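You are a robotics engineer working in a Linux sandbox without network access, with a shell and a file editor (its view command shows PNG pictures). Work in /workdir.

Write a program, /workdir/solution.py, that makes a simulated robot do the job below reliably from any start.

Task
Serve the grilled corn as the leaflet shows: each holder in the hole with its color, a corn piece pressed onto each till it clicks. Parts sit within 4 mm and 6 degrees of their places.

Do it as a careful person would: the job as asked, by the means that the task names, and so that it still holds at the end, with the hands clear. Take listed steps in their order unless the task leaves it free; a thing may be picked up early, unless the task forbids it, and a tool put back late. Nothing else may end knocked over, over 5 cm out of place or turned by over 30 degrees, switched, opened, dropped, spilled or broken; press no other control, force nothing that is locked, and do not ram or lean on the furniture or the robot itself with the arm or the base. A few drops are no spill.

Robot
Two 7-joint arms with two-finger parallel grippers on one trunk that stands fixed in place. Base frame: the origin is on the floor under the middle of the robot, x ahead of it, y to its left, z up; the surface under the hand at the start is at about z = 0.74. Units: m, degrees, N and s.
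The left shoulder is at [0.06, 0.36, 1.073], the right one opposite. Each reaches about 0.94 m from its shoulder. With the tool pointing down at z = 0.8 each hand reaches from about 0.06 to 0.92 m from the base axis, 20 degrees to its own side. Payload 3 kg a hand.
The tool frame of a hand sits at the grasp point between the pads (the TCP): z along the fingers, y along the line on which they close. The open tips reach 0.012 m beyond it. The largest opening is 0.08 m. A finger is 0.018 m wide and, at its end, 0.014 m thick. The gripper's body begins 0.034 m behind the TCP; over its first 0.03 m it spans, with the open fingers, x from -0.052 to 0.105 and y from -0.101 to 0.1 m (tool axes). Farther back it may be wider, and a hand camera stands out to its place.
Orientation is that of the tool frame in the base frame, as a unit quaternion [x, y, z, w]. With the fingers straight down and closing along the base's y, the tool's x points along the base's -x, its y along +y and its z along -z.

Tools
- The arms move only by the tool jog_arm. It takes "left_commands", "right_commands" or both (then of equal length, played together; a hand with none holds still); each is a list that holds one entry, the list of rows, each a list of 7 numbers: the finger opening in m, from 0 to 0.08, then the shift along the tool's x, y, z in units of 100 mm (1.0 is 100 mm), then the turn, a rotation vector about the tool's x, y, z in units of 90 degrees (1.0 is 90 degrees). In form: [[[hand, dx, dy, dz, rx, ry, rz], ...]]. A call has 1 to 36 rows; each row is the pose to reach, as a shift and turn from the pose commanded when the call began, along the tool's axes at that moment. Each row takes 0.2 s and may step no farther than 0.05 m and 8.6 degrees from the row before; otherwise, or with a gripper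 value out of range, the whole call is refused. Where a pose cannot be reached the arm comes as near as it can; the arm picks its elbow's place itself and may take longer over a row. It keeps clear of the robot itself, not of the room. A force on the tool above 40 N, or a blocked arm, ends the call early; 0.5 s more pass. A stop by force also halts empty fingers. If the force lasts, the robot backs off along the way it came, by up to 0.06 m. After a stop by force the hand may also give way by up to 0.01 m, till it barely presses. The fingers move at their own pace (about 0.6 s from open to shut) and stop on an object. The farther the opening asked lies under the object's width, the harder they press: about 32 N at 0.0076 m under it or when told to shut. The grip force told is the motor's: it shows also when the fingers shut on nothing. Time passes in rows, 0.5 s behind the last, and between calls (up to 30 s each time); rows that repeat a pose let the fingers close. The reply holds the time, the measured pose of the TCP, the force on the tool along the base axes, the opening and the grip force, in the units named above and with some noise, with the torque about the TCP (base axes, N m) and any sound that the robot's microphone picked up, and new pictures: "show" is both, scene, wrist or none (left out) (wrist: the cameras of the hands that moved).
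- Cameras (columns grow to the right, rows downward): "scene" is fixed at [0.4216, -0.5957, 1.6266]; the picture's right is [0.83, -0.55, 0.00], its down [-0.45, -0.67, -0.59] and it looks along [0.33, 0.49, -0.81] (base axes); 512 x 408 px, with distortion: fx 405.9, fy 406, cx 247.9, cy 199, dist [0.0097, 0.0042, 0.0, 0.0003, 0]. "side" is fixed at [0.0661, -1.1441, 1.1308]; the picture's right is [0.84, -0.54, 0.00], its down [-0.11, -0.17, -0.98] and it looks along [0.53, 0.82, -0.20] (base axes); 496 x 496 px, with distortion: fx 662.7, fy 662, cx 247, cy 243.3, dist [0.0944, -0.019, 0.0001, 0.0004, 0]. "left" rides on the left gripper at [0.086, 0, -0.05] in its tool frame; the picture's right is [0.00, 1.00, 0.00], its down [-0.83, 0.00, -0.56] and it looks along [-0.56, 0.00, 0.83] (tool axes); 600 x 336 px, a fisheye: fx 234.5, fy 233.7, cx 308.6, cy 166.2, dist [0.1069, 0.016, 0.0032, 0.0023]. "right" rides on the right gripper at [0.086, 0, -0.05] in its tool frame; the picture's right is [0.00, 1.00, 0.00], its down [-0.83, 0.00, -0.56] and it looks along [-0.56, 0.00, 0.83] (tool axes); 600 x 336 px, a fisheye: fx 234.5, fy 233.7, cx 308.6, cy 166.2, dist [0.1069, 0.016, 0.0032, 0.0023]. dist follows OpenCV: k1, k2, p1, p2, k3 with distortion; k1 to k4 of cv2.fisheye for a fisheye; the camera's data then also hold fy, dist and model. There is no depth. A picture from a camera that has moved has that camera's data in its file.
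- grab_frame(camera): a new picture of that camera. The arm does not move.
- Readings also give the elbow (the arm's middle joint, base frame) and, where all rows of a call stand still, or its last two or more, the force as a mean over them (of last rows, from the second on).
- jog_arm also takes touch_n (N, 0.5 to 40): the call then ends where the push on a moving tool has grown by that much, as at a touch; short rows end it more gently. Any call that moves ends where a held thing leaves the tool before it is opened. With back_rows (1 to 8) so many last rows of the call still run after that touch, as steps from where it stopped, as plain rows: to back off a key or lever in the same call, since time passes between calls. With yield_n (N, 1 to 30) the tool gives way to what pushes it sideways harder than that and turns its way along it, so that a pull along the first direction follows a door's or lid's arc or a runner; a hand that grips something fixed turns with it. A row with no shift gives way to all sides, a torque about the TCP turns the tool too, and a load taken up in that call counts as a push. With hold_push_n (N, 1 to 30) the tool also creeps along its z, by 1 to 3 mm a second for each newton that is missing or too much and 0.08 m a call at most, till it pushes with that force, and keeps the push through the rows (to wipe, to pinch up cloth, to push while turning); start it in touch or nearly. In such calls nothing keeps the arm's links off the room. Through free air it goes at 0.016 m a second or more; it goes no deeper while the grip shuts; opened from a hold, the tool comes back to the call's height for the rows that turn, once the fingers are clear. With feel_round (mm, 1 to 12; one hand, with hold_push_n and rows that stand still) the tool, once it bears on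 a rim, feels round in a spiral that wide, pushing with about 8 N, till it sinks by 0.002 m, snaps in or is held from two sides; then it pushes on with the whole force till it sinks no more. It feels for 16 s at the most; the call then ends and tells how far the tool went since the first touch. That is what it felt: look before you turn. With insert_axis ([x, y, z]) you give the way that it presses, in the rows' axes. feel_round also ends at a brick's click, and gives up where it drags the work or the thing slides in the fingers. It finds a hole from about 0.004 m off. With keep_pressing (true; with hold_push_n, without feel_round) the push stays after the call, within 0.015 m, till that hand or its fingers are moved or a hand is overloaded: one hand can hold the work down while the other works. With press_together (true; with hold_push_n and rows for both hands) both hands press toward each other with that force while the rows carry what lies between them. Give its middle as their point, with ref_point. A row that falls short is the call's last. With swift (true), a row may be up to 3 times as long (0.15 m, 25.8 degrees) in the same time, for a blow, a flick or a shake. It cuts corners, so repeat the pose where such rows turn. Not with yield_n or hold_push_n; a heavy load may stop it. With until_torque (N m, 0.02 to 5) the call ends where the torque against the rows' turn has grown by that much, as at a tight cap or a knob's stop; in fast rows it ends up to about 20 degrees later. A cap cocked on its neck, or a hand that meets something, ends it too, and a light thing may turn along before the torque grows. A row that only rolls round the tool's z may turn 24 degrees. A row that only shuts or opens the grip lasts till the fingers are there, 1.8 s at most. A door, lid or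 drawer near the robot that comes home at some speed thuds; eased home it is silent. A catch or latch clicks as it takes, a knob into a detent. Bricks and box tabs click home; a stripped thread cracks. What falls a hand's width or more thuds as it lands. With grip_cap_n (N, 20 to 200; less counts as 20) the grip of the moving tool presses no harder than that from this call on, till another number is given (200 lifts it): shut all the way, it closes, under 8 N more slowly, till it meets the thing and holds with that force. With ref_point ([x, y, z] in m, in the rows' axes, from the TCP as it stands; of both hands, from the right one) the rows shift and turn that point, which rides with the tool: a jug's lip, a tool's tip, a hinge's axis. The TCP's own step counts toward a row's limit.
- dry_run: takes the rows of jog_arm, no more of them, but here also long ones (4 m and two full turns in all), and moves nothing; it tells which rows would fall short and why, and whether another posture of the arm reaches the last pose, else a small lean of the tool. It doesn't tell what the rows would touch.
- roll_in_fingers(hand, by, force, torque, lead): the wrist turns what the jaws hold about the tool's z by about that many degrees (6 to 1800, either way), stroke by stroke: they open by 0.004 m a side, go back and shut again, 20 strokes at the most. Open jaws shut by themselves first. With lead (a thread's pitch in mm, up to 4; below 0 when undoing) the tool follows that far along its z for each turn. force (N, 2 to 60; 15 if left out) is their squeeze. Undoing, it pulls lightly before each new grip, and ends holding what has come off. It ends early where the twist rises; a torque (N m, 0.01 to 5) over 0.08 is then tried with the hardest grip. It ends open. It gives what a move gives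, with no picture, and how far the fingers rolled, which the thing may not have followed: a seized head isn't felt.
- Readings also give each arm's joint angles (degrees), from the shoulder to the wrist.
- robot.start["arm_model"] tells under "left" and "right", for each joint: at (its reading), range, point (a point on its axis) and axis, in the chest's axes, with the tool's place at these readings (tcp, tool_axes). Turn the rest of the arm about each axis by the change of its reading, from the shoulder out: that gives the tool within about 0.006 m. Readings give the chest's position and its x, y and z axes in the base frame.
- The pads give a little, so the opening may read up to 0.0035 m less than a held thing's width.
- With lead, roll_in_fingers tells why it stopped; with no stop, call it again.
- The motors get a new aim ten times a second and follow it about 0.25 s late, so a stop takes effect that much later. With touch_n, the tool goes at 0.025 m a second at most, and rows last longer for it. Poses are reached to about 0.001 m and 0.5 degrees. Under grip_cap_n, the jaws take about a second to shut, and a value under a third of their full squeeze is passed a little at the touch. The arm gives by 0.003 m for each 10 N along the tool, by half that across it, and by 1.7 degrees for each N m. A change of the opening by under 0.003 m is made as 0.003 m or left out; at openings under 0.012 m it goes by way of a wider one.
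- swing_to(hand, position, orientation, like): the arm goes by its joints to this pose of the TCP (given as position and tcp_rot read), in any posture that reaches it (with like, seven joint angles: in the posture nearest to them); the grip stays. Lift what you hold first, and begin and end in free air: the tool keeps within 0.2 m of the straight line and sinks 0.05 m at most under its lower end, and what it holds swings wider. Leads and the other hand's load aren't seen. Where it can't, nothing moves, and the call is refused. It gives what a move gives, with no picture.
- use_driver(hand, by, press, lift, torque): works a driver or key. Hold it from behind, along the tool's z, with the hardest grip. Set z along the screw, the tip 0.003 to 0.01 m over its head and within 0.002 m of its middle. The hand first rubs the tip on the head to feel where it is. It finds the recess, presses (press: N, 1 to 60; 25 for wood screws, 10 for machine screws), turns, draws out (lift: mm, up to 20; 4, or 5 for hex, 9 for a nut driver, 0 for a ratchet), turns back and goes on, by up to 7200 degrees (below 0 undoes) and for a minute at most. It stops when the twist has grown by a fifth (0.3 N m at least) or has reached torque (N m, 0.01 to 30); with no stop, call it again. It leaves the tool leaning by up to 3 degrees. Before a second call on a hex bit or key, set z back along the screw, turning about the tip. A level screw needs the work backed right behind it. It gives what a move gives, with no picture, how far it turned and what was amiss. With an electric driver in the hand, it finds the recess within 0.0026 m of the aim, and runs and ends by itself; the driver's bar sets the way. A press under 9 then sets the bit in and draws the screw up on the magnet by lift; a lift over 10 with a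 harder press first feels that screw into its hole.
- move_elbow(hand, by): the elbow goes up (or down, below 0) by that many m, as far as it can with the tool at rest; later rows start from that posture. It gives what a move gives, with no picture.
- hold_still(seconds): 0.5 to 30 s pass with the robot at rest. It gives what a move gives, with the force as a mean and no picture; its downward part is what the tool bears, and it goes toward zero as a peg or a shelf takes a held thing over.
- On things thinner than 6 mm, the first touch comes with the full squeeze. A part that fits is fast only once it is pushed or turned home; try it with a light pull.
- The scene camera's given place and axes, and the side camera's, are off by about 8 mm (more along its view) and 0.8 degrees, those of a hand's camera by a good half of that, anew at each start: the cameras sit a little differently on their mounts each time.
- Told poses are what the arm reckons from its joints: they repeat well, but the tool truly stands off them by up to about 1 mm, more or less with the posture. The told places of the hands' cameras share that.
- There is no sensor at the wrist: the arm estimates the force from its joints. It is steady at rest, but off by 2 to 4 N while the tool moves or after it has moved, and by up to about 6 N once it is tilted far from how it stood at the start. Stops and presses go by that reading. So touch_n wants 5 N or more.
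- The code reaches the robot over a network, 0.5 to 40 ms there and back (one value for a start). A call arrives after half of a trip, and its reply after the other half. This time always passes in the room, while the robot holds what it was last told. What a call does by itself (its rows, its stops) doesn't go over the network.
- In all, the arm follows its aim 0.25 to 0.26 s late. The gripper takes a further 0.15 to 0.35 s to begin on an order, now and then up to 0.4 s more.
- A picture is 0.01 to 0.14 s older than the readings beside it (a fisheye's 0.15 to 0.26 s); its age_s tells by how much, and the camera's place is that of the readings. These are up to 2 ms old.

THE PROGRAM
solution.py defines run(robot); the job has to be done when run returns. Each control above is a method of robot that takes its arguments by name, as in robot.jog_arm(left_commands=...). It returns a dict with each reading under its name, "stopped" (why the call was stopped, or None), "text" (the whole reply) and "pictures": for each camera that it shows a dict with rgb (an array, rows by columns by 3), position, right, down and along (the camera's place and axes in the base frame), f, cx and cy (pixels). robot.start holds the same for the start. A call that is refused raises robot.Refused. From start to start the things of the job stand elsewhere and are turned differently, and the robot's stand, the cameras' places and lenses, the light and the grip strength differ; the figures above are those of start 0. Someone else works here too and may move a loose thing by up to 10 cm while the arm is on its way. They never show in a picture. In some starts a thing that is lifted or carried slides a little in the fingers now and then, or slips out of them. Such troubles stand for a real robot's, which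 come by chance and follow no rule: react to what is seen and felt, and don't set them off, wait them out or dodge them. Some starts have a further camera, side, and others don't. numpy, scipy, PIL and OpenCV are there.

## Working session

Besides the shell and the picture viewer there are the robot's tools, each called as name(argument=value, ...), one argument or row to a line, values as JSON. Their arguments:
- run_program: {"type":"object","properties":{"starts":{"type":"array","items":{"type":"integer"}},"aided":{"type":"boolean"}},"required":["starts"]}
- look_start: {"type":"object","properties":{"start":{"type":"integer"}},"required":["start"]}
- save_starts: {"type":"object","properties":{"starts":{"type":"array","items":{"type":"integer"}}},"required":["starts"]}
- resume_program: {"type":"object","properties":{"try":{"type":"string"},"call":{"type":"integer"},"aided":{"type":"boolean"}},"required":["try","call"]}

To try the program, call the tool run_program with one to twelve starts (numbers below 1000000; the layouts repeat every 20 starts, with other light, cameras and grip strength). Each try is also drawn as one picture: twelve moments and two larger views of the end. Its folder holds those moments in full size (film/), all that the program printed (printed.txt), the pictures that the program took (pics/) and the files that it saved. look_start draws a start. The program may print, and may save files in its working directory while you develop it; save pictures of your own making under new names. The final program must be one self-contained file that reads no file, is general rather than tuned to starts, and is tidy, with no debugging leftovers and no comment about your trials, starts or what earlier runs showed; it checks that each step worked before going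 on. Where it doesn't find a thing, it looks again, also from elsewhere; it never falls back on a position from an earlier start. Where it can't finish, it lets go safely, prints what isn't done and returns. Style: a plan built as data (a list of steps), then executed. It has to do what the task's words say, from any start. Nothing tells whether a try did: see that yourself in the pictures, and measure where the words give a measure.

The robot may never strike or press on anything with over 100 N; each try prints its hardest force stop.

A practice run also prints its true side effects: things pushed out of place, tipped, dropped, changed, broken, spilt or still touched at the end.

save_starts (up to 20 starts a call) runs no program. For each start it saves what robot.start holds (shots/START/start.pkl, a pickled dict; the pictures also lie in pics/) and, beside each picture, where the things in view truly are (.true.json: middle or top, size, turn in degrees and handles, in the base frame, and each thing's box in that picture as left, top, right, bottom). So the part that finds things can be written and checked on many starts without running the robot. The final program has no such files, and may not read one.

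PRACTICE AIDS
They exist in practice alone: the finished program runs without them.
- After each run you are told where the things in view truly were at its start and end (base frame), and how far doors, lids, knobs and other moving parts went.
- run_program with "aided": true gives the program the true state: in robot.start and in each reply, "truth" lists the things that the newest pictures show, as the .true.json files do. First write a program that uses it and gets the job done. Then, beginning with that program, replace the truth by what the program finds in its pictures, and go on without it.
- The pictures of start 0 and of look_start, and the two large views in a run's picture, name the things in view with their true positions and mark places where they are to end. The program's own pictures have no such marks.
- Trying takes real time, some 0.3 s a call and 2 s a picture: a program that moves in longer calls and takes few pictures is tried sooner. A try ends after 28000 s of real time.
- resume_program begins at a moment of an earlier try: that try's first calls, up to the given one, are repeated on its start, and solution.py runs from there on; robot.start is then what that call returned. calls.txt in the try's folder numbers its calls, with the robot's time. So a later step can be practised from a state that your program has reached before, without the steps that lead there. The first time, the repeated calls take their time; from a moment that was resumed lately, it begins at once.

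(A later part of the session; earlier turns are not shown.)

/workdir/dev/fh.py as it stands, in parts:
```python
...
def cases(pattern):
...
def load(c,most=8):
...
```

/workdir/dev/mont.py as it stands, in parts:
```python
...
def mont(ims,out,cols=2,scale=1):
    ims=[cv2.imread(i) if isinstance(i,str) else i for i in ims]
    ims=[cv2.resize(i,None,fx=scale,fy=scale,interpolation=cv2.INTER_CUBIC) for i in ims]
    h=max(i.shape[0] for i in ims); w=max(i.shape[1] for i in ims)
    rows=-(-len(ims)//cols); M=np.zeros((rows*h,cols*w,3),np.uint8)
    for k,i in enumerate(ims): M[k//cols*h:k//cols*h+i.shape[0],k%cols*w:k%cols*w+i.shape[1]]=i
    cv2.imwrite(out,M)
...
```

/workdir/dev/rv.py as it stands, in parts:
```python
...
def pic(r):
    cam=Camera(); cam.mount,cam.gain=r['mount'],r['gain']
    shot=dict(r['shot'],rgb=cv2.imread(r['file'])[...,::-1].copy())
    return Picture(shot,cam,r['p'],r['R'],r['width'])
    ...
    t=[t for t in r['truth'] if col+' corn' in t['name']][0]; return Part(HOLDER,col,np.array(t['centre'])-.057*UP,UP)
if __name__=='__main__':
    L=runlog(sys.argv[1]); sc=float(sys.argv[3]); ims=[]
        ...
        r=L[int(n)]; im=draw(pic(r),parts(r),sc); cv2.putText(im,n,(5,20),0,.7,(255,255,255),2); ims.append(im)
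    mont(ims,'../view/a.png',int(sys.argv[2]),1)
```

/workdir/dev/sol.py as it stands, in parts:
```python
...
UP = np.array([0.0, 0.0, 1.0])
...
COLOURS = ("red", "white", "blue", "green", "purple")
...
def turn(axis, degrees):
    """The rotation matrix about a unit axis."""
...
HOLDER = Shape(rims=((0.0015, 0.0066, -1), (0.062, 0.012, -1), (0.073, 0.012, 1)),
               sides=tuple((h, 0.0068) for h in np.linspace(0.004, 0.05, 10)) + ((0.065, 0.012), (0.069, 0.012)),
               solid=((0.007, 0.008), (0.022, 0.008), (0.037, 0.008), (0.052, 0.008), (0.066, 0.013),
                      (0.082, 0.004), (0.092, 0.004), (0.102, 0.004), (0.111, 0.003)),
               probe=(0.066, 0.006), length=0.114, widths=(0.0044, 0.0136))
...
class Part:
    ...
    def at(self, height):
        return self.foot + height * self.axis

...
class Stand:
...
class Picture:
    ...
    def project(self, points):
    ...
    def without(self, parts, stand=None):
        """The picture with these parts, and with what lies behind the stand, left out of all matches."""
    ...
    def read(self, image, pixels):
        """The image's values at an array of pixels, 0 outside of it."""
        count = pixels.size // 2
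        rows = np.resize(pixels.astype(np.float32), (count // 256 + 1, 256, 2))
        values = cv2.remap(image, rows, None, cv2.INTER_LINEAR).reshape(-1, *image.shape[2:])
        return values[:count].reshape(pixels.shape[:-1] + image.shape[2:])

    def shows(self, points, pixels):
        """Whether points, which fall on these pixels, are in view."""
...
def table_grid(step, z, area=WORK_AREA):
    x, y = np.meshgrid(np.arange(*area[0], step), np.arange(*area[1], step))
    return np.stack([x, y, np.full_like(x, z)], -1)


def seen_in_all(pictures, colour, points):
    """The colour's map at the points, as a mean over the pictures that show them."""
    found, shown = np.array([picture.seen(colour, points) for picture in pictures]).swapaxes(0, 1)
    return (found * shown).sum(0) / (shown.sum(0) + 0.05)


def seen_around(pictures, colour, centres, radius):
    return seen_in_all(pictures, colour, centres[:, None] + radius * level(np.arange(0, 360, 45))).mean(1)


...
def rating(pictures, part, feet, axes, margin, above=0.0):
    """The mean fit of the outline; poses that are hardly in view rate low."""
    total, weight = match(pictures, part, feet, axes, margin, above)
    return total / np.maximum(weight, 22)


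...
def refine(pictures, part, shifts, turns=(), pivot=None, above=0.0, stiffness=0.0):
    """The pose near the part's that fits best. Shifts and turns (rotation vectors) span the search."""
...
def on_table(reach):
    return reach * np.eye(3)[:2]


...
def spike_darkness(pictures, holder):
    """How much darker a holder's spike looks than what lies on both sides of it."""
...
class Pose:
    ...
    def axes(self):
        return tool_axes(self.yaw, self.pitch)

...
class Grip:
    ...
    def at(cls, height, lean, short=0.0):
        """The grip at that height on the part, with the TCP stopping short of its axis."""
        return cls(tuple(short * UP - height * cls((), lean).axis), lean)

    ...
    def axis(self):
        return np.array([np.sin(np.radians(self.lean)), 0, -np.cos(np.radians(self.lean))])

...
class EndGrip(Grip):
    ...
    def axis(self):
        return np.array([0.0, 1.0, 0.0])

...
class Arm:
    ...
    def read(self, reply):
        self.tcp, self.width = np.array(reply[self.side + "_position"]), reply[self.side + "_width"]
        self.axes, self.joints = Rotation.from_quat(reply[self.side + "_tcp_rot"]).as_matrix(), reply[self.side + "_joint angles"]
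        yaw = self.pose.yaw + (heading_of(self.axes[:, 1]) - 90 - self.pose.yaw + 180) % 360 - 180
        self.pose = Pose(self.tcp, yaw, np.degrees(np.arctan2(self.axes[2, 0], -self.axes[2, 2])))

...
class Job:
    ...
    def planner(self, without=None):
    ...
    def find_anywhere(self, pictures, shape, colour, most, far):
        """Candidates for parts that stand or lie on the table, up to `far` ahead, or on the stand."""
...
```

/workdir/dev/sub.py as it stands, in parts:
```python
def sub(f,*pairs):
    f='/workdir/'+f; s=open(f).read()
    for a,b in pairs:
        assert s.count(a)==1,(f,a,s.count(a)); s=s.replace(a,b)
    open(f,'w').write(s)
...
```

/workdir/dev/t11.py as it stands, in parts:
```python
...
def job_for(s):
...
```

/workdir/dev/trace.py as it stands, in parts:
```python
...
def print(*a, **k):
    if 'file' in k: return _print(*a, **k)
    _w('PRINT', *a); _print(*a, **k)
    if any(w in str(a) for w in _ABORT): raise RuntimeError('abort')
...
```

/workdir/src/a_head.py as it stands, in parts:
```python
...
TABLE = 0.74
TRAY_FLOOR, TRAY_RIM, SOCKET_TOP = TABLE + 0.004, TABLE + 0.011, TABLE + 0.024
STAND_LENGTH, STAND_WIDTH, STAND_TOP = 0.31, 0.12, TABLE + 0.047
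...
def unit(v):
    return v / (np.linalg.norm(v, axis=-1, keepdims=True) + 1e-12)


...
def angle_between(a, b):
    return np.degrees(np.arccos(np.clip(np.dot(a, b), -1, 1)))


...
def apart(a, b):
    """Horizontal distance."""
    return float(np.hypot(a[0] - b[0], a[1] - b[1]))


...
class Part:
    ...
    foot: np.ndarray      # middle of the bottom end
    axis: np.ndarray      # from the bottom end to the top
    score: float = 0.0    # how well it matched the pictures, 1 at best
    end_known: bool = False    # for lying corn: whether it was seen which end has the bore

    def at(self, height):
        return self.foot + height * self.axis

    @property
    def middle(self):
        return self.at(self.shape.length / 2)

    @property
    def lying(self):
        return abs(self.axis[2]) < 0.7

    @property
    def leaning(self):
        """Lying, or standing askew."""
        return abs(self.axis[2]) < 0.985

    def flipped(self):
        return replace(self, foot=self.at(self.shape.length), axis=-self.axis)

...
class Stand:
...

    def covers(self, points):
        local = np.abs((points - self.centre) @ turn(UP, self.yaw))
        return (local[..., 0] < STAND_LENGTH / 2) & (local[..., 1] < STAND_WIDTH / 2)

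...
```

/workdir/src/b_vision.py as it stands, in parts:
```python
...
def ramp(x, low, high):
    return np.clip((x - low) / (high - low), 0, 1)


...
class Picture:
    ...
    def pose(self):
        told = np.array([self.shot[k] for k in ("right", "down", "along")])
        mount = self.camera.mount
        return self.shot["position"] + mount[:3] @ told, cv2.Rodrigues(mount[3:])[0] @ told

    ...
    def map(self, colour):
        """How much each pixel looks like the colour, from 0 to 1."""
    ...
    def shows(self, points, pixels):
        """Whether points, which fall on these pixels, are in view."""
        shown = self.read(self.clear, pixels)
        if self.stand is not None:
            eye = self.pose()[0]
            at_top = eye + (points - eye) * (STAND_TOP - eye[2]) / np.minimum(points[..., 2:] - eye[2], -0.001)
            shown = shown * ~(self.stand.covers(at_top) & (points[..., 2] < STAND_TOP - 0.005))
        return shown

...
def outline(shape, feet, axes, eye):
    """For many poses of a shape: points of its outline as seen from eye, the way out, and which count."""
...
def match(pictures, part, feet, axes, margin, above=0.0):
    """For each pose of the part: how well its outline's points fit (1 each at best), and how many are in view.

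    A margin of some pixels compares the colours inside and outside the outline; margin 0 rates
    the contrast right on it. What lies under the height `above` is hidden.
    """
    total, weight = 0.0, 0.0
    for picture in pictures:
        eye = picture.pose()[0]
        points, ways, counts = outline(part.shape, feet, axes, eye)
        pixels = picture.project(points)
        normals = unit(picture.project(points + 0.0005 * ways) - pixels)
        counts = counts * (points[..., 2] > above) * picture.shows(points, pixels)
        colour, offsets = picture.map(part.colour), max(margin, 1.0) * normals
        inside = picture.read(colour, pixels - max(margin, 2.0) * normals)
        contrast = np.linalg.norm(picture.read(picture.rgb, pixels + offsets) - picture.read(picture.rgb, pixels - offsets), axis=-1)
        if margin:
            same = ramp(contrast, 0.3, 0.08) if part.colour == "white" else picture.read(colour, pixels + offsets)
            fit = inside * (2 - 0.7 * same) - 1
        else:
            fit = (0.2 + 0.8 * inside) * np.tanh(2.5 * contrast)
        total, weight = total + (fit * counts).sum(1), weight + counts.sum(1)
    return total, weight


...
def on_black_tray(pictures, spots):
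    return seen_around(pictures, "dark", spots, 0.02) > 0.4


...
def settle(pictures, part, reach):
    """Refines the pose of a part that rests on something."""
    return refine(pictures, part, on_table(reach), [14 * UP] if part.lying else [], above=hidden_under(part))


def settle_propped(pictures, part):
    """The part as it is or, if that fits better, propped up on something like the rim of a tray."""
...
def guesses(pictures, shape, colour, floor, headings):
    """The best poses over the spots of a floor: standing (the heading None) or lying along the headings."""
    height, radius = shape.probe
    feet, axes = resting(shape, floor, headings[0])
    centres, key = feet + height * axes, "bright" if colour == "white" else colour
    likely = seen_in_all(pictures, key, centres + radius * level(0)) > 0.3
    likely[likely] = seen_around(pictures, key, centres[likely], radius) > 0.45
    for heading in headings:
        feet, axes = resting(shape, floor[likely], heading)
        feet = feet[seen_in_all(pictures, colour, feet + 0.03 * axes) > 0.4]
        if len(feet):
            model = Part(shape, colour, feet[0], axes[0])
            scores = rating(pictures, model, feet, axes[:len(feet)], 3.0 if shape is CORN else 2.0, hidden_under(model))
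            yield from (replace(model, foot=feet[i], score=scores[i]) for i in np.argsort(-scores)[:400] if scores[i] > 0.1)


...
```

```bash
cat /tmp/bash_jobs.1000/15197aad66c1/stdout /tmp/bash_jobs.1000/15197aad66c1/stderr | cut -c1-130
```

```text
MISS 033_start2 254 white [0.64 0.09 0.75] None 0.00 51s
MISS 033_start2 324 white [0.64 0.09 0.75] None 0.00 58s
MISS 033_start2 457 white [0.64 0.09 0.75] None 0.00 60s
MISS 033_start2 605 white [0.64 0.09 0.75] None 0.00 56s
MISS 033_start2 661 white [0.64 0.09 0.75] None 0.00 54s
MISS 033_start2 714 white [0.64 0.09 0.75] None 0.00 54s
MISS 033_start2 790 white [0.64 0.09 0.75] None 0.00 50s
MISS 033_start2 812 white [0.64 0.09 0.75] None 0.00 50s
MISS 033_start3 243 red [0.65 0.2  0.75] None 0.00 7s
ok 033_start3 261 red [0.65 0.2  0.75] [-0.84  0.91 -0.72] 0.60 7s
MISS 033_start3 316 red [0.65 0.2  0.75] None 0.00 7s
MISS 033_start3 368 red [0.65 0.2  0.75] None 0.00 7s
MISS 033_start3 409 red [0.65 0.2  0.75] None 0.00 7s
ok 033_start3 427 red [0.65 0.2  0.75] [-0.84  0.98 -0.72] 0.60 8s
MISS 033_start3 492 red [0.65 0.2  0.75] None 0.00 14s
MISS 033_start3 492 green [0.61 0.32 0.76] None 0.00 14s
MISS 033_start3 584 red [0.66 0.2  0.75] None 0.00 29s
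MISS 033_start3 709 red [0.66 0.2  0.75] None 0.00 20s
MISS 033_start5 204 white [0.78 0.19 0.75] None 0.00 45s
MISS 033_start5 249 white [0.78 0.19 0.75] None 0.00 35s
BAD 033_start5 271 white [0.78 0.19 0.75] [-4.58 -1.6   5.22] 0.84 46s
MISS 033_start5 318 white [0.78 0.2  0.75] None 0.00 34s
BAD 033_start5 340 white [0.78 0.2  0.75] [-3.84 -1.87  4.8 ] 0.83 46s
BAD 033_start5 372 white [0.78 0.2  0.75] [ 37.94 -13.66  -0.8 ] 0.78 34s
MISS 033_start5 444 white [0.78 0.19 0.75] None 0.00 50s
BAD 033_start5 582 white [0.78 0.19 0.75] [37.67 -6.58 -0.49] 0.80 34s
MISS 033_start5 638 white [0.78 0.19 0.75] None 0.00 40s
[((False, 'MISS'), 8), ((False, 'ok'), 58), ((True, 'BAD'), 4), ((True, 'MISS'), 13), ((True, 'ok'), 7)]

real	12m22.432s
user	24m5.174s
sys	0m13.241s
```

```bash
cd /workdir/dev; cat > fh2.py <<'EOF'
# cache the distinct lying-holder cases
from fh import *
out=[]; cnt=Counter()
for c in [c for pat in ('033_*','029_*') for c in cases(pat)]:
    R,T=load(c,14)
    for k,t in T.items():
        if t.get('tilt',0)>30:
            key=(c[0],k,tuple(np.round(t['centre'],2))); cnt[key]+=1
            if cnt[key]<=(3 if k=='white' else 1) or (c[0]=='033_start3' and cnt[key]<=4):
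                out.append(dict(run=c[0],n=c[2],colour=k,t=t,T=T,stand=Stand(c[3],c[4],COLOURS),R=[{q:r[q] for q in ('mount','gain','shot','file','p','R','width','n')} for r in R]))
for o in out:
    P=[pic(r).without([],o['stand']) for r in o['R'][:8]]; t=o['t']; best=[]
    for hd in (t['yaw']+90,t['yaw']-90,t['yaw'],t['yaw']+180):
        ax=turn(UP,hd)@np.array([np.sin(np.radians(t['tilt'])),0,np.cos(np.radians(t['tilt']))])
        p=Part(HOLDER,o['colour'],np.array(t['centre'])-.057*ax,ax); best.append((refine(P,p,on_table(.002),[5*UP]),hd-t['yaw']))
    p,dh=max(best,key=lambda b:b[0].score); o['true']=(p.foot,p.axis)
    key='bright' if o['colour']=='white' else o['colour']
    print(o['run'],o['n'],o['colour'],np.round(t['centre'],3),t['tilt'],dh,'%.2f'%p.score,'spike %.2f'%spike_darkness(P,p),'probe %.2f'%seen_around(P,key,p.at(.066)[None],.006)[0],np.array([rating([q],p,p.foot[None],p.axis[None],3.0)[0] for q in P]))
    o['stand']=(o['stand'].centre,o['stand'].yaw)
pickle.dump(out,open('fh.pkl','wb'))
EOF
OMP_NUM_THREADS=1 python3 fh2.py
```

```text
033_start0 75 green [0.7  0.17 0.75] 85 -90.0 0.88 spike -0.61 probe 0.92 [0.94 0.94 0.04 0.95 0.93 0.71 0.91 0.78]
033_start0 224 white [0.66 0.12 0.75] 85 90.0 0.85 spike 0.06 probe 0.82 [0.95 0.87 0.08 0.87 0.76 0.8  0.89 0.82]
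033_start0 376 blue [0.61 0.1  0.75] 85 -90.0 0.91 spike 0.08 probe 0.95 [0.86 0.95 0.88 0.94 0.96 0.88 0.85 0.88]
033_start1 76 red [0.62 0.21 0.75] 85 -90.0 0.79 spike 0.03 probe 0.85 [0.93 0.55 0.   0.64 0.78 0.81 0.91 0.89]
033_start1 202 blue [0.59 0.23 0.75] 85 90.0 0.95 spike 0.01 probe 0.97 [0.95 0.93 0.97 0.   0.96 0.95 0.   0.95]
033_start2 76 red [0.72 0.12 0.75] 85 90.0 0.92 spike -0.21 probe 0.97 [0.96 0.9  0.16 0.92 0.92 0.96 0.95 0.87]
033_start2 254 red [0.76 0.15 0.75] 85 90.0 0.88 spike 0.04 probe 0.96 [0.94 0.86 0.75 0.96 0.97 0.92 0.89 0.79]
033_start2 254 white [0.64 0.09 0.75] 85 -90.0 0.75 spike 0.06 probe 0.80 [0.91 0.64 0.81 0.96 0.8  0.   0.38 0.4 ]
033_start2 324 white [0.64 0.09 0.75] 85 -90.0 0.77 spike 0.05 probe 0.86 [0.77 0.75 0.   0.51 0.42 0.85 0.97 0.82]
033_start2 324 blue [0.59 0.17 0.75] 85 -90.0 0.93 spike 0.09 probe 0.97 [0.95 0.94 0.   0.94 0.94 0.92 0.88 0.91]
033_start2 457 white [0.64 0.09 0.75] 85 -90.0 0.76 spike 0.06 probe 0.77 [0.76 0.74 0.   0.44 0.4  0.84 0.94 0.86]
033_start2 457 purple [0.55 0.12 0.75] 85 -90.0 0.87 spike 0.09 probe 0.97 [0.88 0.95 0.   0.95 0.61 0.89 0.89 0.89]
033_start3 78 white [0.64 0.12 0.8 ] 85 -90.0 0.86 spike 0.09 probe 0.94 [0.83 0.97 0.   0.95 0.77 0.8  0.96 0.62]
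033_start3 128 white [0.48 0.14 0.75] 85 -90.0 0.90 spike 0.14 probe 0.92 [1.   0.94 0.8  0.   0.91 0.81 0.   0.95]
033_start3 243 red [0.65 0.2  0.75] 85 90.0 0.48 spike 0.15 probe 0.86 [ 0.72 -0.5  -0.55  0.   -0.21  0.87  0.73  0.74]
033_start3 261 red [0.65 0.2  0.75] 85 90.0 0.60 spike 0.07 probe 0.93 [ 0.78 -0.55  0.    0.    0.16  0.89  0.84  0.69]
033_start3 316 red [0.65 0.2  0.75] 85 90.0 0.46 spike 0.13 probe 0.88 [ 0.74 -0.55 -0.54  0.   -0.4   0.85  0.8   0.73]
033_start3 368 red [0.65 0.2  0.75] 85 90.0 0.46 spike 0.14 probe 0.88 [ 0.71 -0.55 -0.55  0.   -0.44  0.86  0.79  0.78]
033_start3 492 green [0.61 0.32 0.76] 85 90.0 0.41 spike -0.17 probe 0.33 [0.   0.09 0.89 1.   0.28 0.1  0.   0.09]
033_start3 584 red [0.66 0.2  0.75] 85 90.0 0.38 spike 0.10 probe 0.91 [ 0.81 -0.52  0.89  0.72  0.   -0.09  0.   -0.77]
033_start3 584 green [0.61 0.32 0.76] 85 90.0 0.85 spike -0.22 probe 0.87 [0.   0.81 0.87 1.   0.9  0.18 0.   0.75]
033_start3 584 purple [0.56 0.19 0.75] 85 90.0 0.91 spike 0.12 probe 0.99 [-0.08  0.95  0.9   0.    0.94  0.94  0.    0.95]
033_start3 709 red [0.66 0.2  0.75] 85 90.0 0.29 spike 0.14 probe 0.88 [ 0.13 -0.14 -0.27  0.   -0.77  0.91  0.68  0.  ]
033_start3 709 green [0.61 0.32 0.76] 85 90.0 0.85 spike -0.11 probe 0.91 [ 0.9   0.75 -0.07  0.    0.77  0.9   1.    0.91]
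033_start4 206 blue [0.64 0.05 0.75] 85 -90.0 0.91 spike 0.05 probe 0.97 [0.96 0.88 0.56 0.91 0.86 0.96 0.86 0.96]
033_start4 291 red [ 0.61 -0.02  0.75] 85 -90.0 0.02 spike -0.02 probe 0.98 [ 0.51 -0.03  0.01  0.   -0.15 -0.02  0.45 -0.12]
033_start5 79 red [0.72 0.17 0.75] 85 -90.0 0.81 spike 0.08 probe 0.87 [0.94 0.76 0.43 0.77 0.82 0.82 0.88 0.79]
033_start5 204 white [0.78 0.19 0.75] 85 -90.0 0.73 spike -0.12 probe 0.81 [0.79 0.82 0.75 0.75 0.54 0.51 0.67 0.79]
033_start5 249 white [0.78 0.19 0.75] 85 -90.0 0.72 spike 0.01 probe 0.81 [0.85 0.82 0.62 0.88 0.55 0.46 0.71 0.68]
033_start5 271 white [0.78 0.19 0.75] 85 -90.0 0.74 spike -0.37 probe 0.74 [0.85 0.81 0.6  0.78 0.84 0.7  0.53 0.79]
033_start5 318 white [0.78 0.2  0.75] 85 -90.0 0.71 spike 0.01 probe 0.79 [0.79 0.8  0.6  0.9  0.73 0.45 0.71 0.62]
033_start5 340 white [0.78 0.2  0.75] 85 -90.0 0.72 spike -0.34 probe 0.72 [0.84 0.75 0.57 0.81 0.81 0.7  0.59 0.68]
033_start5 372 white [0.78 0.2  0.75] 85 -90.0 0.72 spike -0.03 probe 0.82 [0.81 0.79 0.61 0.86 0.69 0.54 0.71 0.66]
033_start5 444 blue [0.68 0.18 0.75] 85 -90.0 0.82 spike -0.02 probe 0.98 [0.94 0.89 0.95 0.84 0.8  0.53 0.62 0.87]
029_start1 74 red [0.71 0.12 0.75] 85 0.0 0.53 spike 0.05 probe 0.83 [ 0.47  0.61 -0.07  0.58  0.66  0.45  0.5   0.51]
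```

```bash
cd /workdir/dev; cat > fh3.py <<'EOF'
from rv import *
import sol,t11
from multiprocessing import Pool
D=pickle.load(open('fh.pkl','rb'))
def prep(o,most=8):
    st=Stand(*o['stand'],COLOURS); P=[pic(r).without([],st) for r in o['R'][:most]]
    return st,P,Part(HOLDER,o['colour'],*o['true'])
def ridge(P,p): return seen_in_all(P,'bright',p.at(np.linspace(.008,.068,7)[:,None])+.004*UP)
if __name__=='__main__':
  for o in D:
    if o['colour']=='white':
        st,P,p=prep(o); print(o['run'],o['n'],ridge(P,p),ridge(P,replace(p,foot=p.at(.132),axis=-p.axis*[1,1,-1])))
  ims=[]
  for i in [i for i,o in enumerate(D) if o['colour']=='white'][:12]:
    o=D[i]; st,P,p=prep(o); c=p.middle
    g=table_grid(.001,c[2]+.003,((c[0]-.1,c[0]+.0995),(c[1]-.1,c[1]+.0995)))
    rgb=np.array([q.read(q.rgb,q.project(g)) for q in P]); sh=np.array([q.shows(g,q.project(g)) for q in P])[...,None]
    m=(rgb*sh).sum(0)/(sh.sum(0)+.05); b=seen_in_all(P,'bright',g)
    ims.append(np.vstack([np.clip(m*230,0,255)[...,::-1],np.repeat(b[...,None]*255,3,2)]).astype(np.uint8))
  mont(ims,'../view/a.png',6,1)
EOF
OMP_NUM_THREADS=1 python3 fh3.py
```

```text
033_start0 224 [0.99 0.99 0.99 0.99 0.99 0.99 0.92] [0.01 0.31 0.56 0.55 0.57 0.89 0.97]
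033_start2 254 [0.95 0.79 0.82 0.68 0.87 0.73 0.98] [0.   0.16 0.26 0.28 0.43 0.72 0.83]
033_start2 324 [0.74 0.84 0.87 0.79 0.81 0.78 0.99] [0.01 0.33 0.63 0.63 0.78 0.77 0.87]
033_start2 457 [0.77 0.84 0.83 0.8  0.84 0.82 0.97] [0.07 0.25 0.34 0.3  0.36 0.51 0.88]
033_start3 78 [0.99 0.99 0.99 0.99 0.99 0.99 0.99] [0.15 0.43 0.42 0.29 0.28 0.7  0.81]
033_start3 128 [0.99 0.99 0.99 0.99 0.99 0.98 0.99] [0.   0.   0.   0.   0.   0.19 0.94]
033_start5 204 [0.99 0.99 0.99 0.99 0.99 0.99 0.88] [0.08 0.23 0.44 0.46 0.35 0.89 0.84]
033_start5 249 [0.96 0.98 0.99 0.99 0.99 0.99 0.91] [0.24 0.44 0.42 0.48 0.52 0.92 0.96]
033_start5 271 [0.99 0.99 0.99 0.99 0.99 0.99 0.87] [0.09 0.24 0.44 0.52 0.3  0.8  0.79]
033_start5 318 [0.95 0.96 0.99 0.99 0.99 0.99 0.9 ] [0.23 0.32 0.35 0.58 0.55 0.92 0.93]
033_start5 340 [0.99 0.99 0.99 0.99 0.99 0.99 0.84] [0.06 0.28 0.3  0.54 0.25 0.78 0.82]
033_start5 372 [0.97 0.98 0.99 0.99 0.99 0.99 0.94] [0.16 0.19 0.16 0.54 0.49 0.98 0.88]
```

View /workdir/view/a.png

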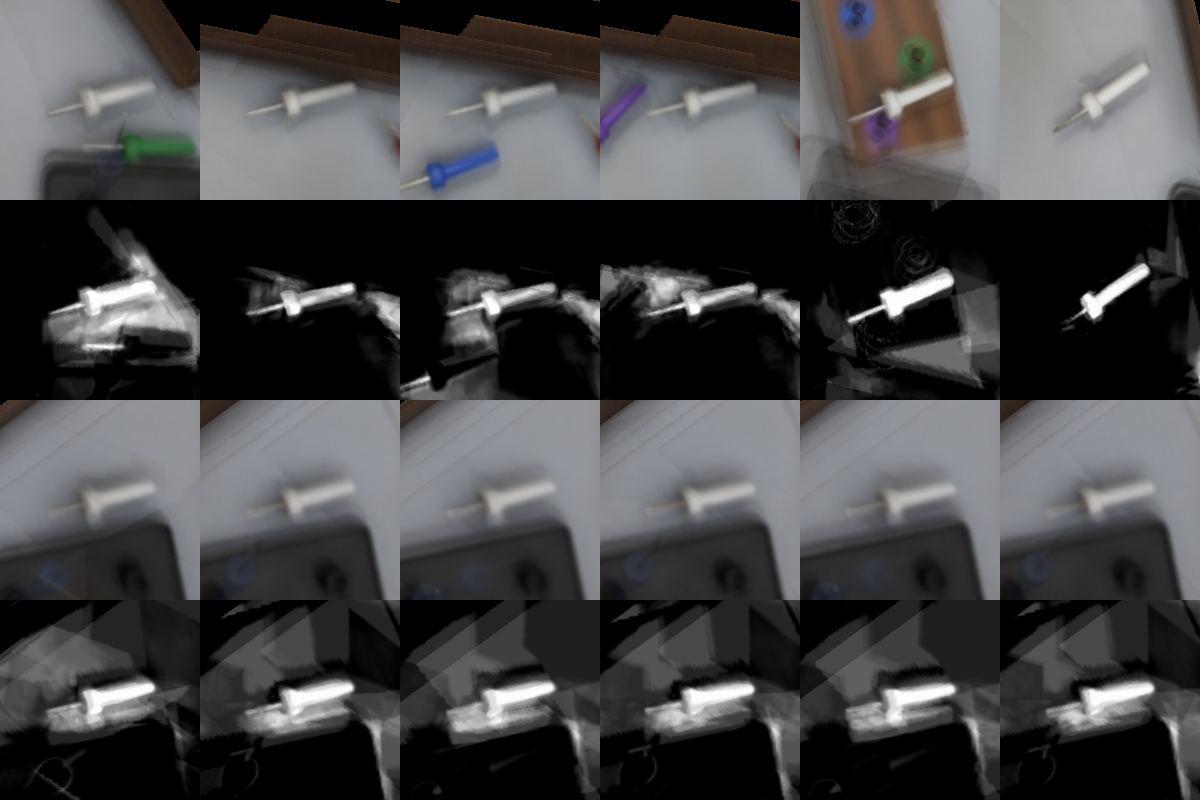

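```bash
cd /workdir/dev; cat sub.py; cat ws.py | head -40; cp -r ../src ../src_033
```

```text
def sub(f,*pairs):
    f='/workdir/'+f; s=open(f).read()
    for a,b in pairs:
        assert s.count(a)==1,(f,a,s.count(a)); s=s.replace(a,b)
    open(f,'w').write(s)
def cut(f,a,b,new):
    f='/workdir/'+f; s=open(f).read(); i=s.index(a); j=s.index(b,i) if b else len(s)
    open(f,'w').write(s[:i]+new+s[j:])
from rv import *
import re,u212
from multiprocessing import Pool
def cands(P,st):
    spots=table_grid(0.004,TABLE).reshape(-1,3); spots[on_black_tray(P,spots),2]=TRAY_FLOOR
    on=st.covers(spots); spots[on,2]=STAND_TOP
    far=st.balls()[:,0].max()+0.15
    return [p for fl in (spots[~on&(spots[:,0]<far)],spots[on]) for p in find_parts(P,HOLDER,'white',fl,1)]
def one(a):
    run,ks=a
    L=runlog(run); tr=open(f'/workdir/runs/{run}/trace.txt').read()
    m=re.search(r'#(\d+) stock \[(.*?)\] (\S+)',tr); st=Stand(np.array(list(map(float,m[2].split())))/1e3,float(m[3]))
    if ks is None: k=sorted(L); ks=k[:3]+k[8:11]
    P=[pic(L[k]).without([],st) for k in ks]
    t=[t for k in ks for t in L[k]['truth'] if 'white corn' in t['name']][0]
    return run+' tilt %d '%t['tilt']+' '.join('%s%s%.2f/%.2f=%.2f'%('*' if apart(c.middle,t['centre'])<.01 else '~' if apart(c.middle,t['centre'])<.06 else '','L' if c.lying else 'S',c.score,spike_darkness(P,c),c.score+.6*spike_darkness(P,c)) for c in sorted(cands(P,st),key=lambda c:-c.score-.6*spike_darkness(P,c))[:3])
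if __name__=='__main__':
    A=[('018_start12',[135,138,140,143,145,147,149,151]),('018_start4',[141,143,145,148,150,152,154,156]),('018_start7',[141,143,145,149,151,153,155,157]),('019_start12',[85,88,90,92,94,97,99,101]),('023_start12',[716,718,721,724,726,730,732,734]),('029_start12',[81,84,86,88,90,93,95,97])]
    A+=[(r.split('/')[-2],None) for p in ('016','020') for r in glob.glob(f'/workdir/runs/{p}_*/log.pkl')]
    with Pool(2) as p:
        for s in p.imap(one,A): print(s)
```

```bash
cd /workdir/dev; python3 - <<'EOF'
from sub import *
sub('src/a_head.py',
('''    def flipped(self):''','''    @property
    def tint(self):
        """The colour map that shows it best; a lying white holder has the pale table all around it."""
        return "bright" if self.colour == "white" and self.lying else self.colour

    def flipped(self):'''),
('''    def covers(self, points):
        local = np.abs((points - self.centre) @ turn(UP, self.yaw))
''','''    def covers(self, points, margin=0.0):
        local = np.abs((points - self.centre) @ turn(UP, self.yaw)) - margin
'''))
sub('src/b_vision.py',
('self.stand.covers(at_top)','self.stand.covers(at_top, 0.005)'),
('colour, offsets = picture.map(part.colour),','colour, offsets = picture.map(part.tint),'),
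('if part.colour == "white" else picture.read','if part.tint == "white" else picture.read'),
('''        feet = feet[seen_in_all(pictures, colour, feet + 0.03 * axes) > 0.4]
        if len(feet):
            model = Part(shape, colour, feet[0], axes[0])
''','''        feet = feet[seen_in_all(pictures, colour if heading is None else key, feet + 0.03 * axes) > 0.4]
        if len(feet):
            model = Part(shape, colour, feet[0], axes[0])
'''))
EOF
cat > fh4.py <<'EOF'
from fh3 import *
def one(i):
    o=D[i]; st,P,p=prep(o); job=t11.job_for(int(o['run'].split('start')[1])%20); job.stand=st; t0=time.time()
    C=job.find_anywhere(P,HOLDER,o['colour'],1,job.planner().far+.02); s=''
    for c in sorted(C,key=lambda c:-c.score)[:4]:
        e=(c.middle-o['t']['centre'])*1e3; d=np.linalg.norm(e)
        s+=' %s%s%.2f'%('*' if d<10 else '~' if d<60 else '','L' if c.lying else 'S',c.score)+(' %s %.0fdeg'%(e.round(),angle_between(c.axis,p.axis)) if d<10 else '')+('' if c.lying else '/%.2f'%(c.score+.6*spike_darkness(P,c)))+' |'
    return '%s %d %s %.0fs %s'%(o['run'],o['n'],o['colour'],time.time()-t0,s)
if __name__=='__main__':
    with Pool(2) as p:
        for s in p.imap(one,[i for i,o in enumerate(D) if o['colour'] in sys.argv[1:] or o['run'] in sys.argv[1:]]): print(s,flush=True)
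EOF
OMP_NUM_THREADS=1 python3 fh4.py white 033_start3
```

```text
033_start0 224 white 14s  *L0.53 [ 2.  1. -1.] 1deg | S0.53/0.55 | S0.52/0.50 | S0.52/0.50 |
033_start2 254 white 10s  S0.54/0.55 | S0.51/0.48 | S0.50/0.48 | S0.47/0.46 |
033_start2 324 white 11s  S0.54/0.57 | S0.51/0.45 | S0.50/0.48 | S0.49/0.46 |
033_start2 457 white 11s  S0.51/0.49 | S0.51/0.49 | S0.49/0.46 | L0.44 |
033_start3 78 white 10s  *L0.75 [-1.  1. -1.] 1deg | S0.51/0.52 | S0.49/0.48 | S0.47/0.44 |
033_start3 128 white 13s  *L0.83 [-1. -0.  3.] 2deg | ~S0.53/0.53 | S0.49/0.44 | S0.49/0.41 |
033_start3 243 red 6s  *L0.69 [-1.  1. -1.] 0deg | ~L0.49 |
033_start3 261 red 6s  *L0.84 [-1.  1. -1.] 0deg | ~L0.44 |
033_start3 316 red 6s  *L0.67 [-1.  1. -1.] 1deg | ~L0.46 |
033_start3 368 red 6s  *L0.69 [-1.  1. -1.] 1deg | ~L0.45 |
033_start3 492 green 2s 
033_start3 584 red 6s  *L0.74 [-0.  0.  0.] 1deg | ~L0.55 |
033_start3 584 green 6s  *L0.90 [-2. -0.  2.] 4deg | ~L0.37 |
033_start3 584 purple 5s  *L0.91 [-1.  1. -1.] 0deg | ~L0.60 |
033_start3 709 red 6s  *L0.70 [-0.  1.  0.] 8deg | ~L0.49 |
033_start3 709 green 6s  *L0.89 [-2. -0.  3.] 3deg | ~L0.49 |
033_start5 204 white 16s  S0.54/0.50 | S0.52/0.49 | S0.49/0.46 | S0.48/0.50 |
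033_start5 249 white 11s  S0.58/0.50 | S0.56/0.56 | S0.54/0.49 | S0.50/0.51 |
033_start5 271 white 16s  S0.53/0.56 | S0.51/0.48 | S0.48/0.42 | S0.44/0.43 |
033_start5 318 white 11s  S0.58/0.50 | S0.57/0.49 | S0.54/0.51 | S0.51/0.51 |
033_start5 340 white 16s  S0.53/0.54 | S0.51/0.49 | S0.50/0.46 | S0.45/0.42 |
033_start5 372 white 11s  S0.56/0.51 | S0.54/0.54 | S0.52/0.50 | S0.51/0.54 |
```

```bash
cd /workdir/dev; python3 - <<'EOF'
from sub import *
sub('src/a_head.py',('''    @property
    def tint(self):
        """The colour map that shows it best; a lying white holder has the pale table all around it."""
        return "bright" if self.colour == "white" and self.lying else self.colour

''',''))
sub('src/b_vision.py',('picture.map(part.tint),','picture.map(part.colour),'),('part.tint == "white"','part.colour == "white"'))
EOF
cat > fh5.py <<'EOF'
from fh3 import *
V=dict(v=None); old=sol.match
def match(pictures, part, feet, axes, margin, above=0.0):
    if V['v'] is None or not(part.colour=='white' and part.lying): return old(pictures,part,feet,axes,margin,above)
    lo,hi,din=V['v']; total, weight = 0.0, 0.0
    for picture in pictures:
        eye = picture.pose()[0]
        points, ways, counts = outline(part.shape, feet, axes, eye)
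        pixels = picture.project(points)
        normals = unit(picture.project(points + 0.0005 * ways) - pixels)
        counts = counts * (points[..., 2] > above) * picture.shows(points, pixels)
        colour, offsets = picture.map(part.colour), max(margin, 1.0) * normals
        inside = picture.read(colour, pixels - max(margin, 2.0) * normals)
        step=(picture.read(picture.rgb, pixels - din*offsets) - picture.read(picture.rgb, pixels + offsets)).mean(-1)
        fit = inside*(2-0.7*ramp(step,hi,lo))-1 if margin else (0.2 + 0.8 * inside) * np.tanh(step/hi)
        total, weight = total + (fit * counts).sum(1), weight + counts.sum(1)
    return total, weight
sol.match=match
def one(i):
    o=D[i]; st,P,p=prep(o); job=t11.job_for(int(o['run'].split('start')[1])%20); job.stand=st; out='%s %d\n'%(o['run'],o['n'])
    spots=table_grid(0.004,TABLE).reshape(-1,3); spots[on_black_tray(P,spots),2]=TRAY_FLOOR
    on=st.covers(spots); spots[on,2]=STAND_TOP; fl=spots[on] if p.middle[2]>.78 else spots[~on&(spots[:,0]<job.planner().far+.02)]
    for v in (None,(0,.12,1),(0,.08,1),(0.02,.2,1)):
        V['v']=v; t0=time.time()
        left=sorted(guesses(P,HOLDER,'white',fl,range(0,360,10)),key=lambda g:-g.score); C=[]
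        while left and len(C)<3:
            g=left[0]; c=settle(P,g,.008); C.append((c,settle_propped(P,c))); left=[x for x in left if apart(x.middle,g.middle)>.028]
        s=''
        for c,pp in C:
            e=(c.middle-o['t']['centre'])*1e3; d=np.linalg.norm(e)
            s+=' %s%.2f r%.2f'%('*' if d<10 else '~' if d<60 else '',c.score,ridge(P,c).min())+(' %s'%e.round()+(' prop %.2f %s'%(pp.score,((pp.middle-o['t']['centre'])*1e3).round()) if pp is not c else '') if d<10 else '')+' |'
        out+='   %s %.0fs %s\n'%(v,time.time()-t0,s)
    return out
if __name__=='__main__':
    with Pool(2) as p:
        for s in p.imap(one,[i for i,o in enumerate(D) if o['colour']=='white' and o['n'] not in (457,340,249,372)]): print(s,end='',flush=True)
EOF
OMP_NUM_THREADS=1 python3 fh5.py
```

```text
033_start0 224
   None 12s  *0.84 r0.91 [ 2.  1. -1.] prop 0.87 [1. 0. 1.] | ~0.66 r0.74 | ~0.64 r0.42 |
   (0, 0.12, 1) 11s  *0.86 r0.90 [ 2.  1. -1.] prop 0.90 [ 1. -0.  2.] | ~0.70 r0.96 | ~0.67 r0.43 |
   (0, 0.08, 1) 11s  *0.88 r0.89 [ 1.  1. -1.] | ~0.71 r0.85 | ~0.71 r0.43 |
   (0.02, 0.2, 1) 12s  *0.80 r0.90 [ 1.  1. -1.] prop 0.84 [1. 0. 2.] | ~0.64 r0.74 | ~0.60 r0.43 |
033_start2 254
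   None 10s  *0.79 r0.67 [ 1. -1. -1.] | 0.55 r0.05 | 0.54 r0.12 |
   (0, 0.12, 1) 9s  *0.84 r0.67 [ 1. -1. -1.] prop 0.88 [ 1. -1.  3.] | 0.59 r0.00 | 0.60 r0.32 |
   (0, 0.08, 1) 10s  *0.86 r0.67 [ 1. -1. -1.] prop 0.90 [ 1. -2.  3.] | 0.63 r0.03 | 0.66 r0.32 |
   (0.02, 0.2, 1) 10s  *0.78 r0.67 [ 1. -2. -1.] prop 0.81 [-0. -1.  3.] | 0.54 r0.01 | 0.58 r0.99 |
033_start2 324
   None 11s  *0.80 r0.74 [ 1. -1. -1.] | ~0.59 r0.14 | 0.54 r0.08 |
   (0, 0.12, 1) 10s  *0.83 r0.74 [ 1. -1. -1.] prop 0.88 [ 1. -2.  3.] | 0.61 r0.30 | 0.60 r0.00 |
   (0, 0.08, 1) 10s  *0.86 r0.74 [ 1. -1. -1.] prop 0.91 [ 1. -2.  3.] | 0.67 r0.30 | 0.64 r0.11 |
   (0.02, 0.2, 1) 11s  *0.77 r0.74 [ 1. -1. -1.] prop 0.81 [ 1. -1.  2.] | 0.54 r0.00 | ~0.58 r0.23 |
033_start3 78
   None 8s  *0.84 r0.99 [-1.  1. -1.] prop 0.88 [-1.  0.  2.] | ~0.64 r0.16 | 0.32 r0.39 |
   (0, 0.12, 1) 8s  *0.85 r0.99 [-1.  1. -1.] prop 0.88 [-1.  1.  2.] | ~0.46 r0.88 | 0.38 r0.36 |
   (0, 0.08, 1) 7s  *0.85 r0.99 [-1.  0. -1.] prop 0.89 [-1.  1.  2.] | ~0.48 r0.90 | 0.40 r0.34 |
   (0.02, 0.2, 1) 7s  *0.82 r0.99 [-1.  1. -1.] prop 0.86 [-1.  1.  2.] | ~0.40 r0.41 | 0.32 r0.39 |
033_start3 128
   None 14s  *0.89 r0.98 [-1.  1. -1.] | ~0.80 r0.80 | 0.58 r0.20 |
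   (0, 0.12, 1) 13s  *0.91 r0.98 [-0.  1. -1.] | ~0.76 r0.82 | 0.63 r0.37 |
   (0, 0.08, 1) 13s  *0.92 r0.98 [-0.  1. -1.] | ~0.78 r0.82 | 0.67 r0.56 |
   (0.02, 0.2, 1) 15s  *0.86 r0.98 [-1.  0. -1.] prop 0.93 [-1. -0.  3.] | ~0.72 r0.76 | 0.59 r0.37 |
033_start5 204
   None 16s  *0.71 r0.87 [-1. -0. -1.] prop 0.83 [-3. -1.  6.] | ~0.62 r0.58 | 0.55 r0.36 |
   (0, 0.12, 1) 16s  *0.73 r0.87 [-1.  0. -1.] prop 0.87 [-3. -1.  5.] | ~0.66 r0.21 | 0.53 r0.64 |
   (0, 0.08, 1) 16s  *0.76 r0.87 [-1.  0. -1.] prop 0.89 [-3. -1.  5.] | ~0.68 r0.21 | 0.58 r0.64 |
   (0.02, 0.2, 1) 17s  *0.66 r0.87 [-1.  0. -1.] prop 0.80 [-3. -2.  5.] | ~0.61 r0.24 | 0.45 r0.66 |
033_start5 271
   None 21s  *0.71 r0.86 [-2.  0. -1.] prop 0.84 [-5. -2.  5.] | ~0.68 r0.54 | 0.58 r0.12 |
   (0, 0.12, 1) 17s  *0.74 r0.87 [-1.  1. -1.] prop 0.86 [-3. -1.  5.] | ~0.67 r0.25 | 0.53 r0.28 |
   (0, 0.08, 1) 16s  *0.77 r0.87 [-1.  2. -1.] prop 0.87 [-3. -1.  5.] | ~0.70 r0.25 | 0.64 r0.41 |
   (0.02, 0.2, 1) 18s  *0.66 r0.87 [-1.  1. -1.] prop 0.80 [-4. -1.  5.] | ~0.62 r0.24 | 0.47 r0.07 |
033_start5 318
   None 12s  *0.70 r0.90 [-1. -0. -1.] prop 0.82 [-4. -3.  7.] | ~0.66 r0.48 | 0.58 r0.13 |
   (0, 0.12, 1) 12s  *0.74 r0.95 [ 1.  1. -1.] prop 0.86 [-4. -2.  7.] | ~0.67 r0.16 | 0.58 r0.08 |
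   (0, 0.08, 1) 12s  *0.81 r0.88 [ 4. -1. -1.] prop 0.89 [-3. -1.  6.] | 0.63 r0.42 | ~0.69 r0.16 |
   (0.02, 0.2, 1) 13s  *0.67 r0.95 [ 1.  1. -1.] prop 0.80 [-5. -3.  7.] | 0.52 r0.12 | ~0.61 r0.17 |
```

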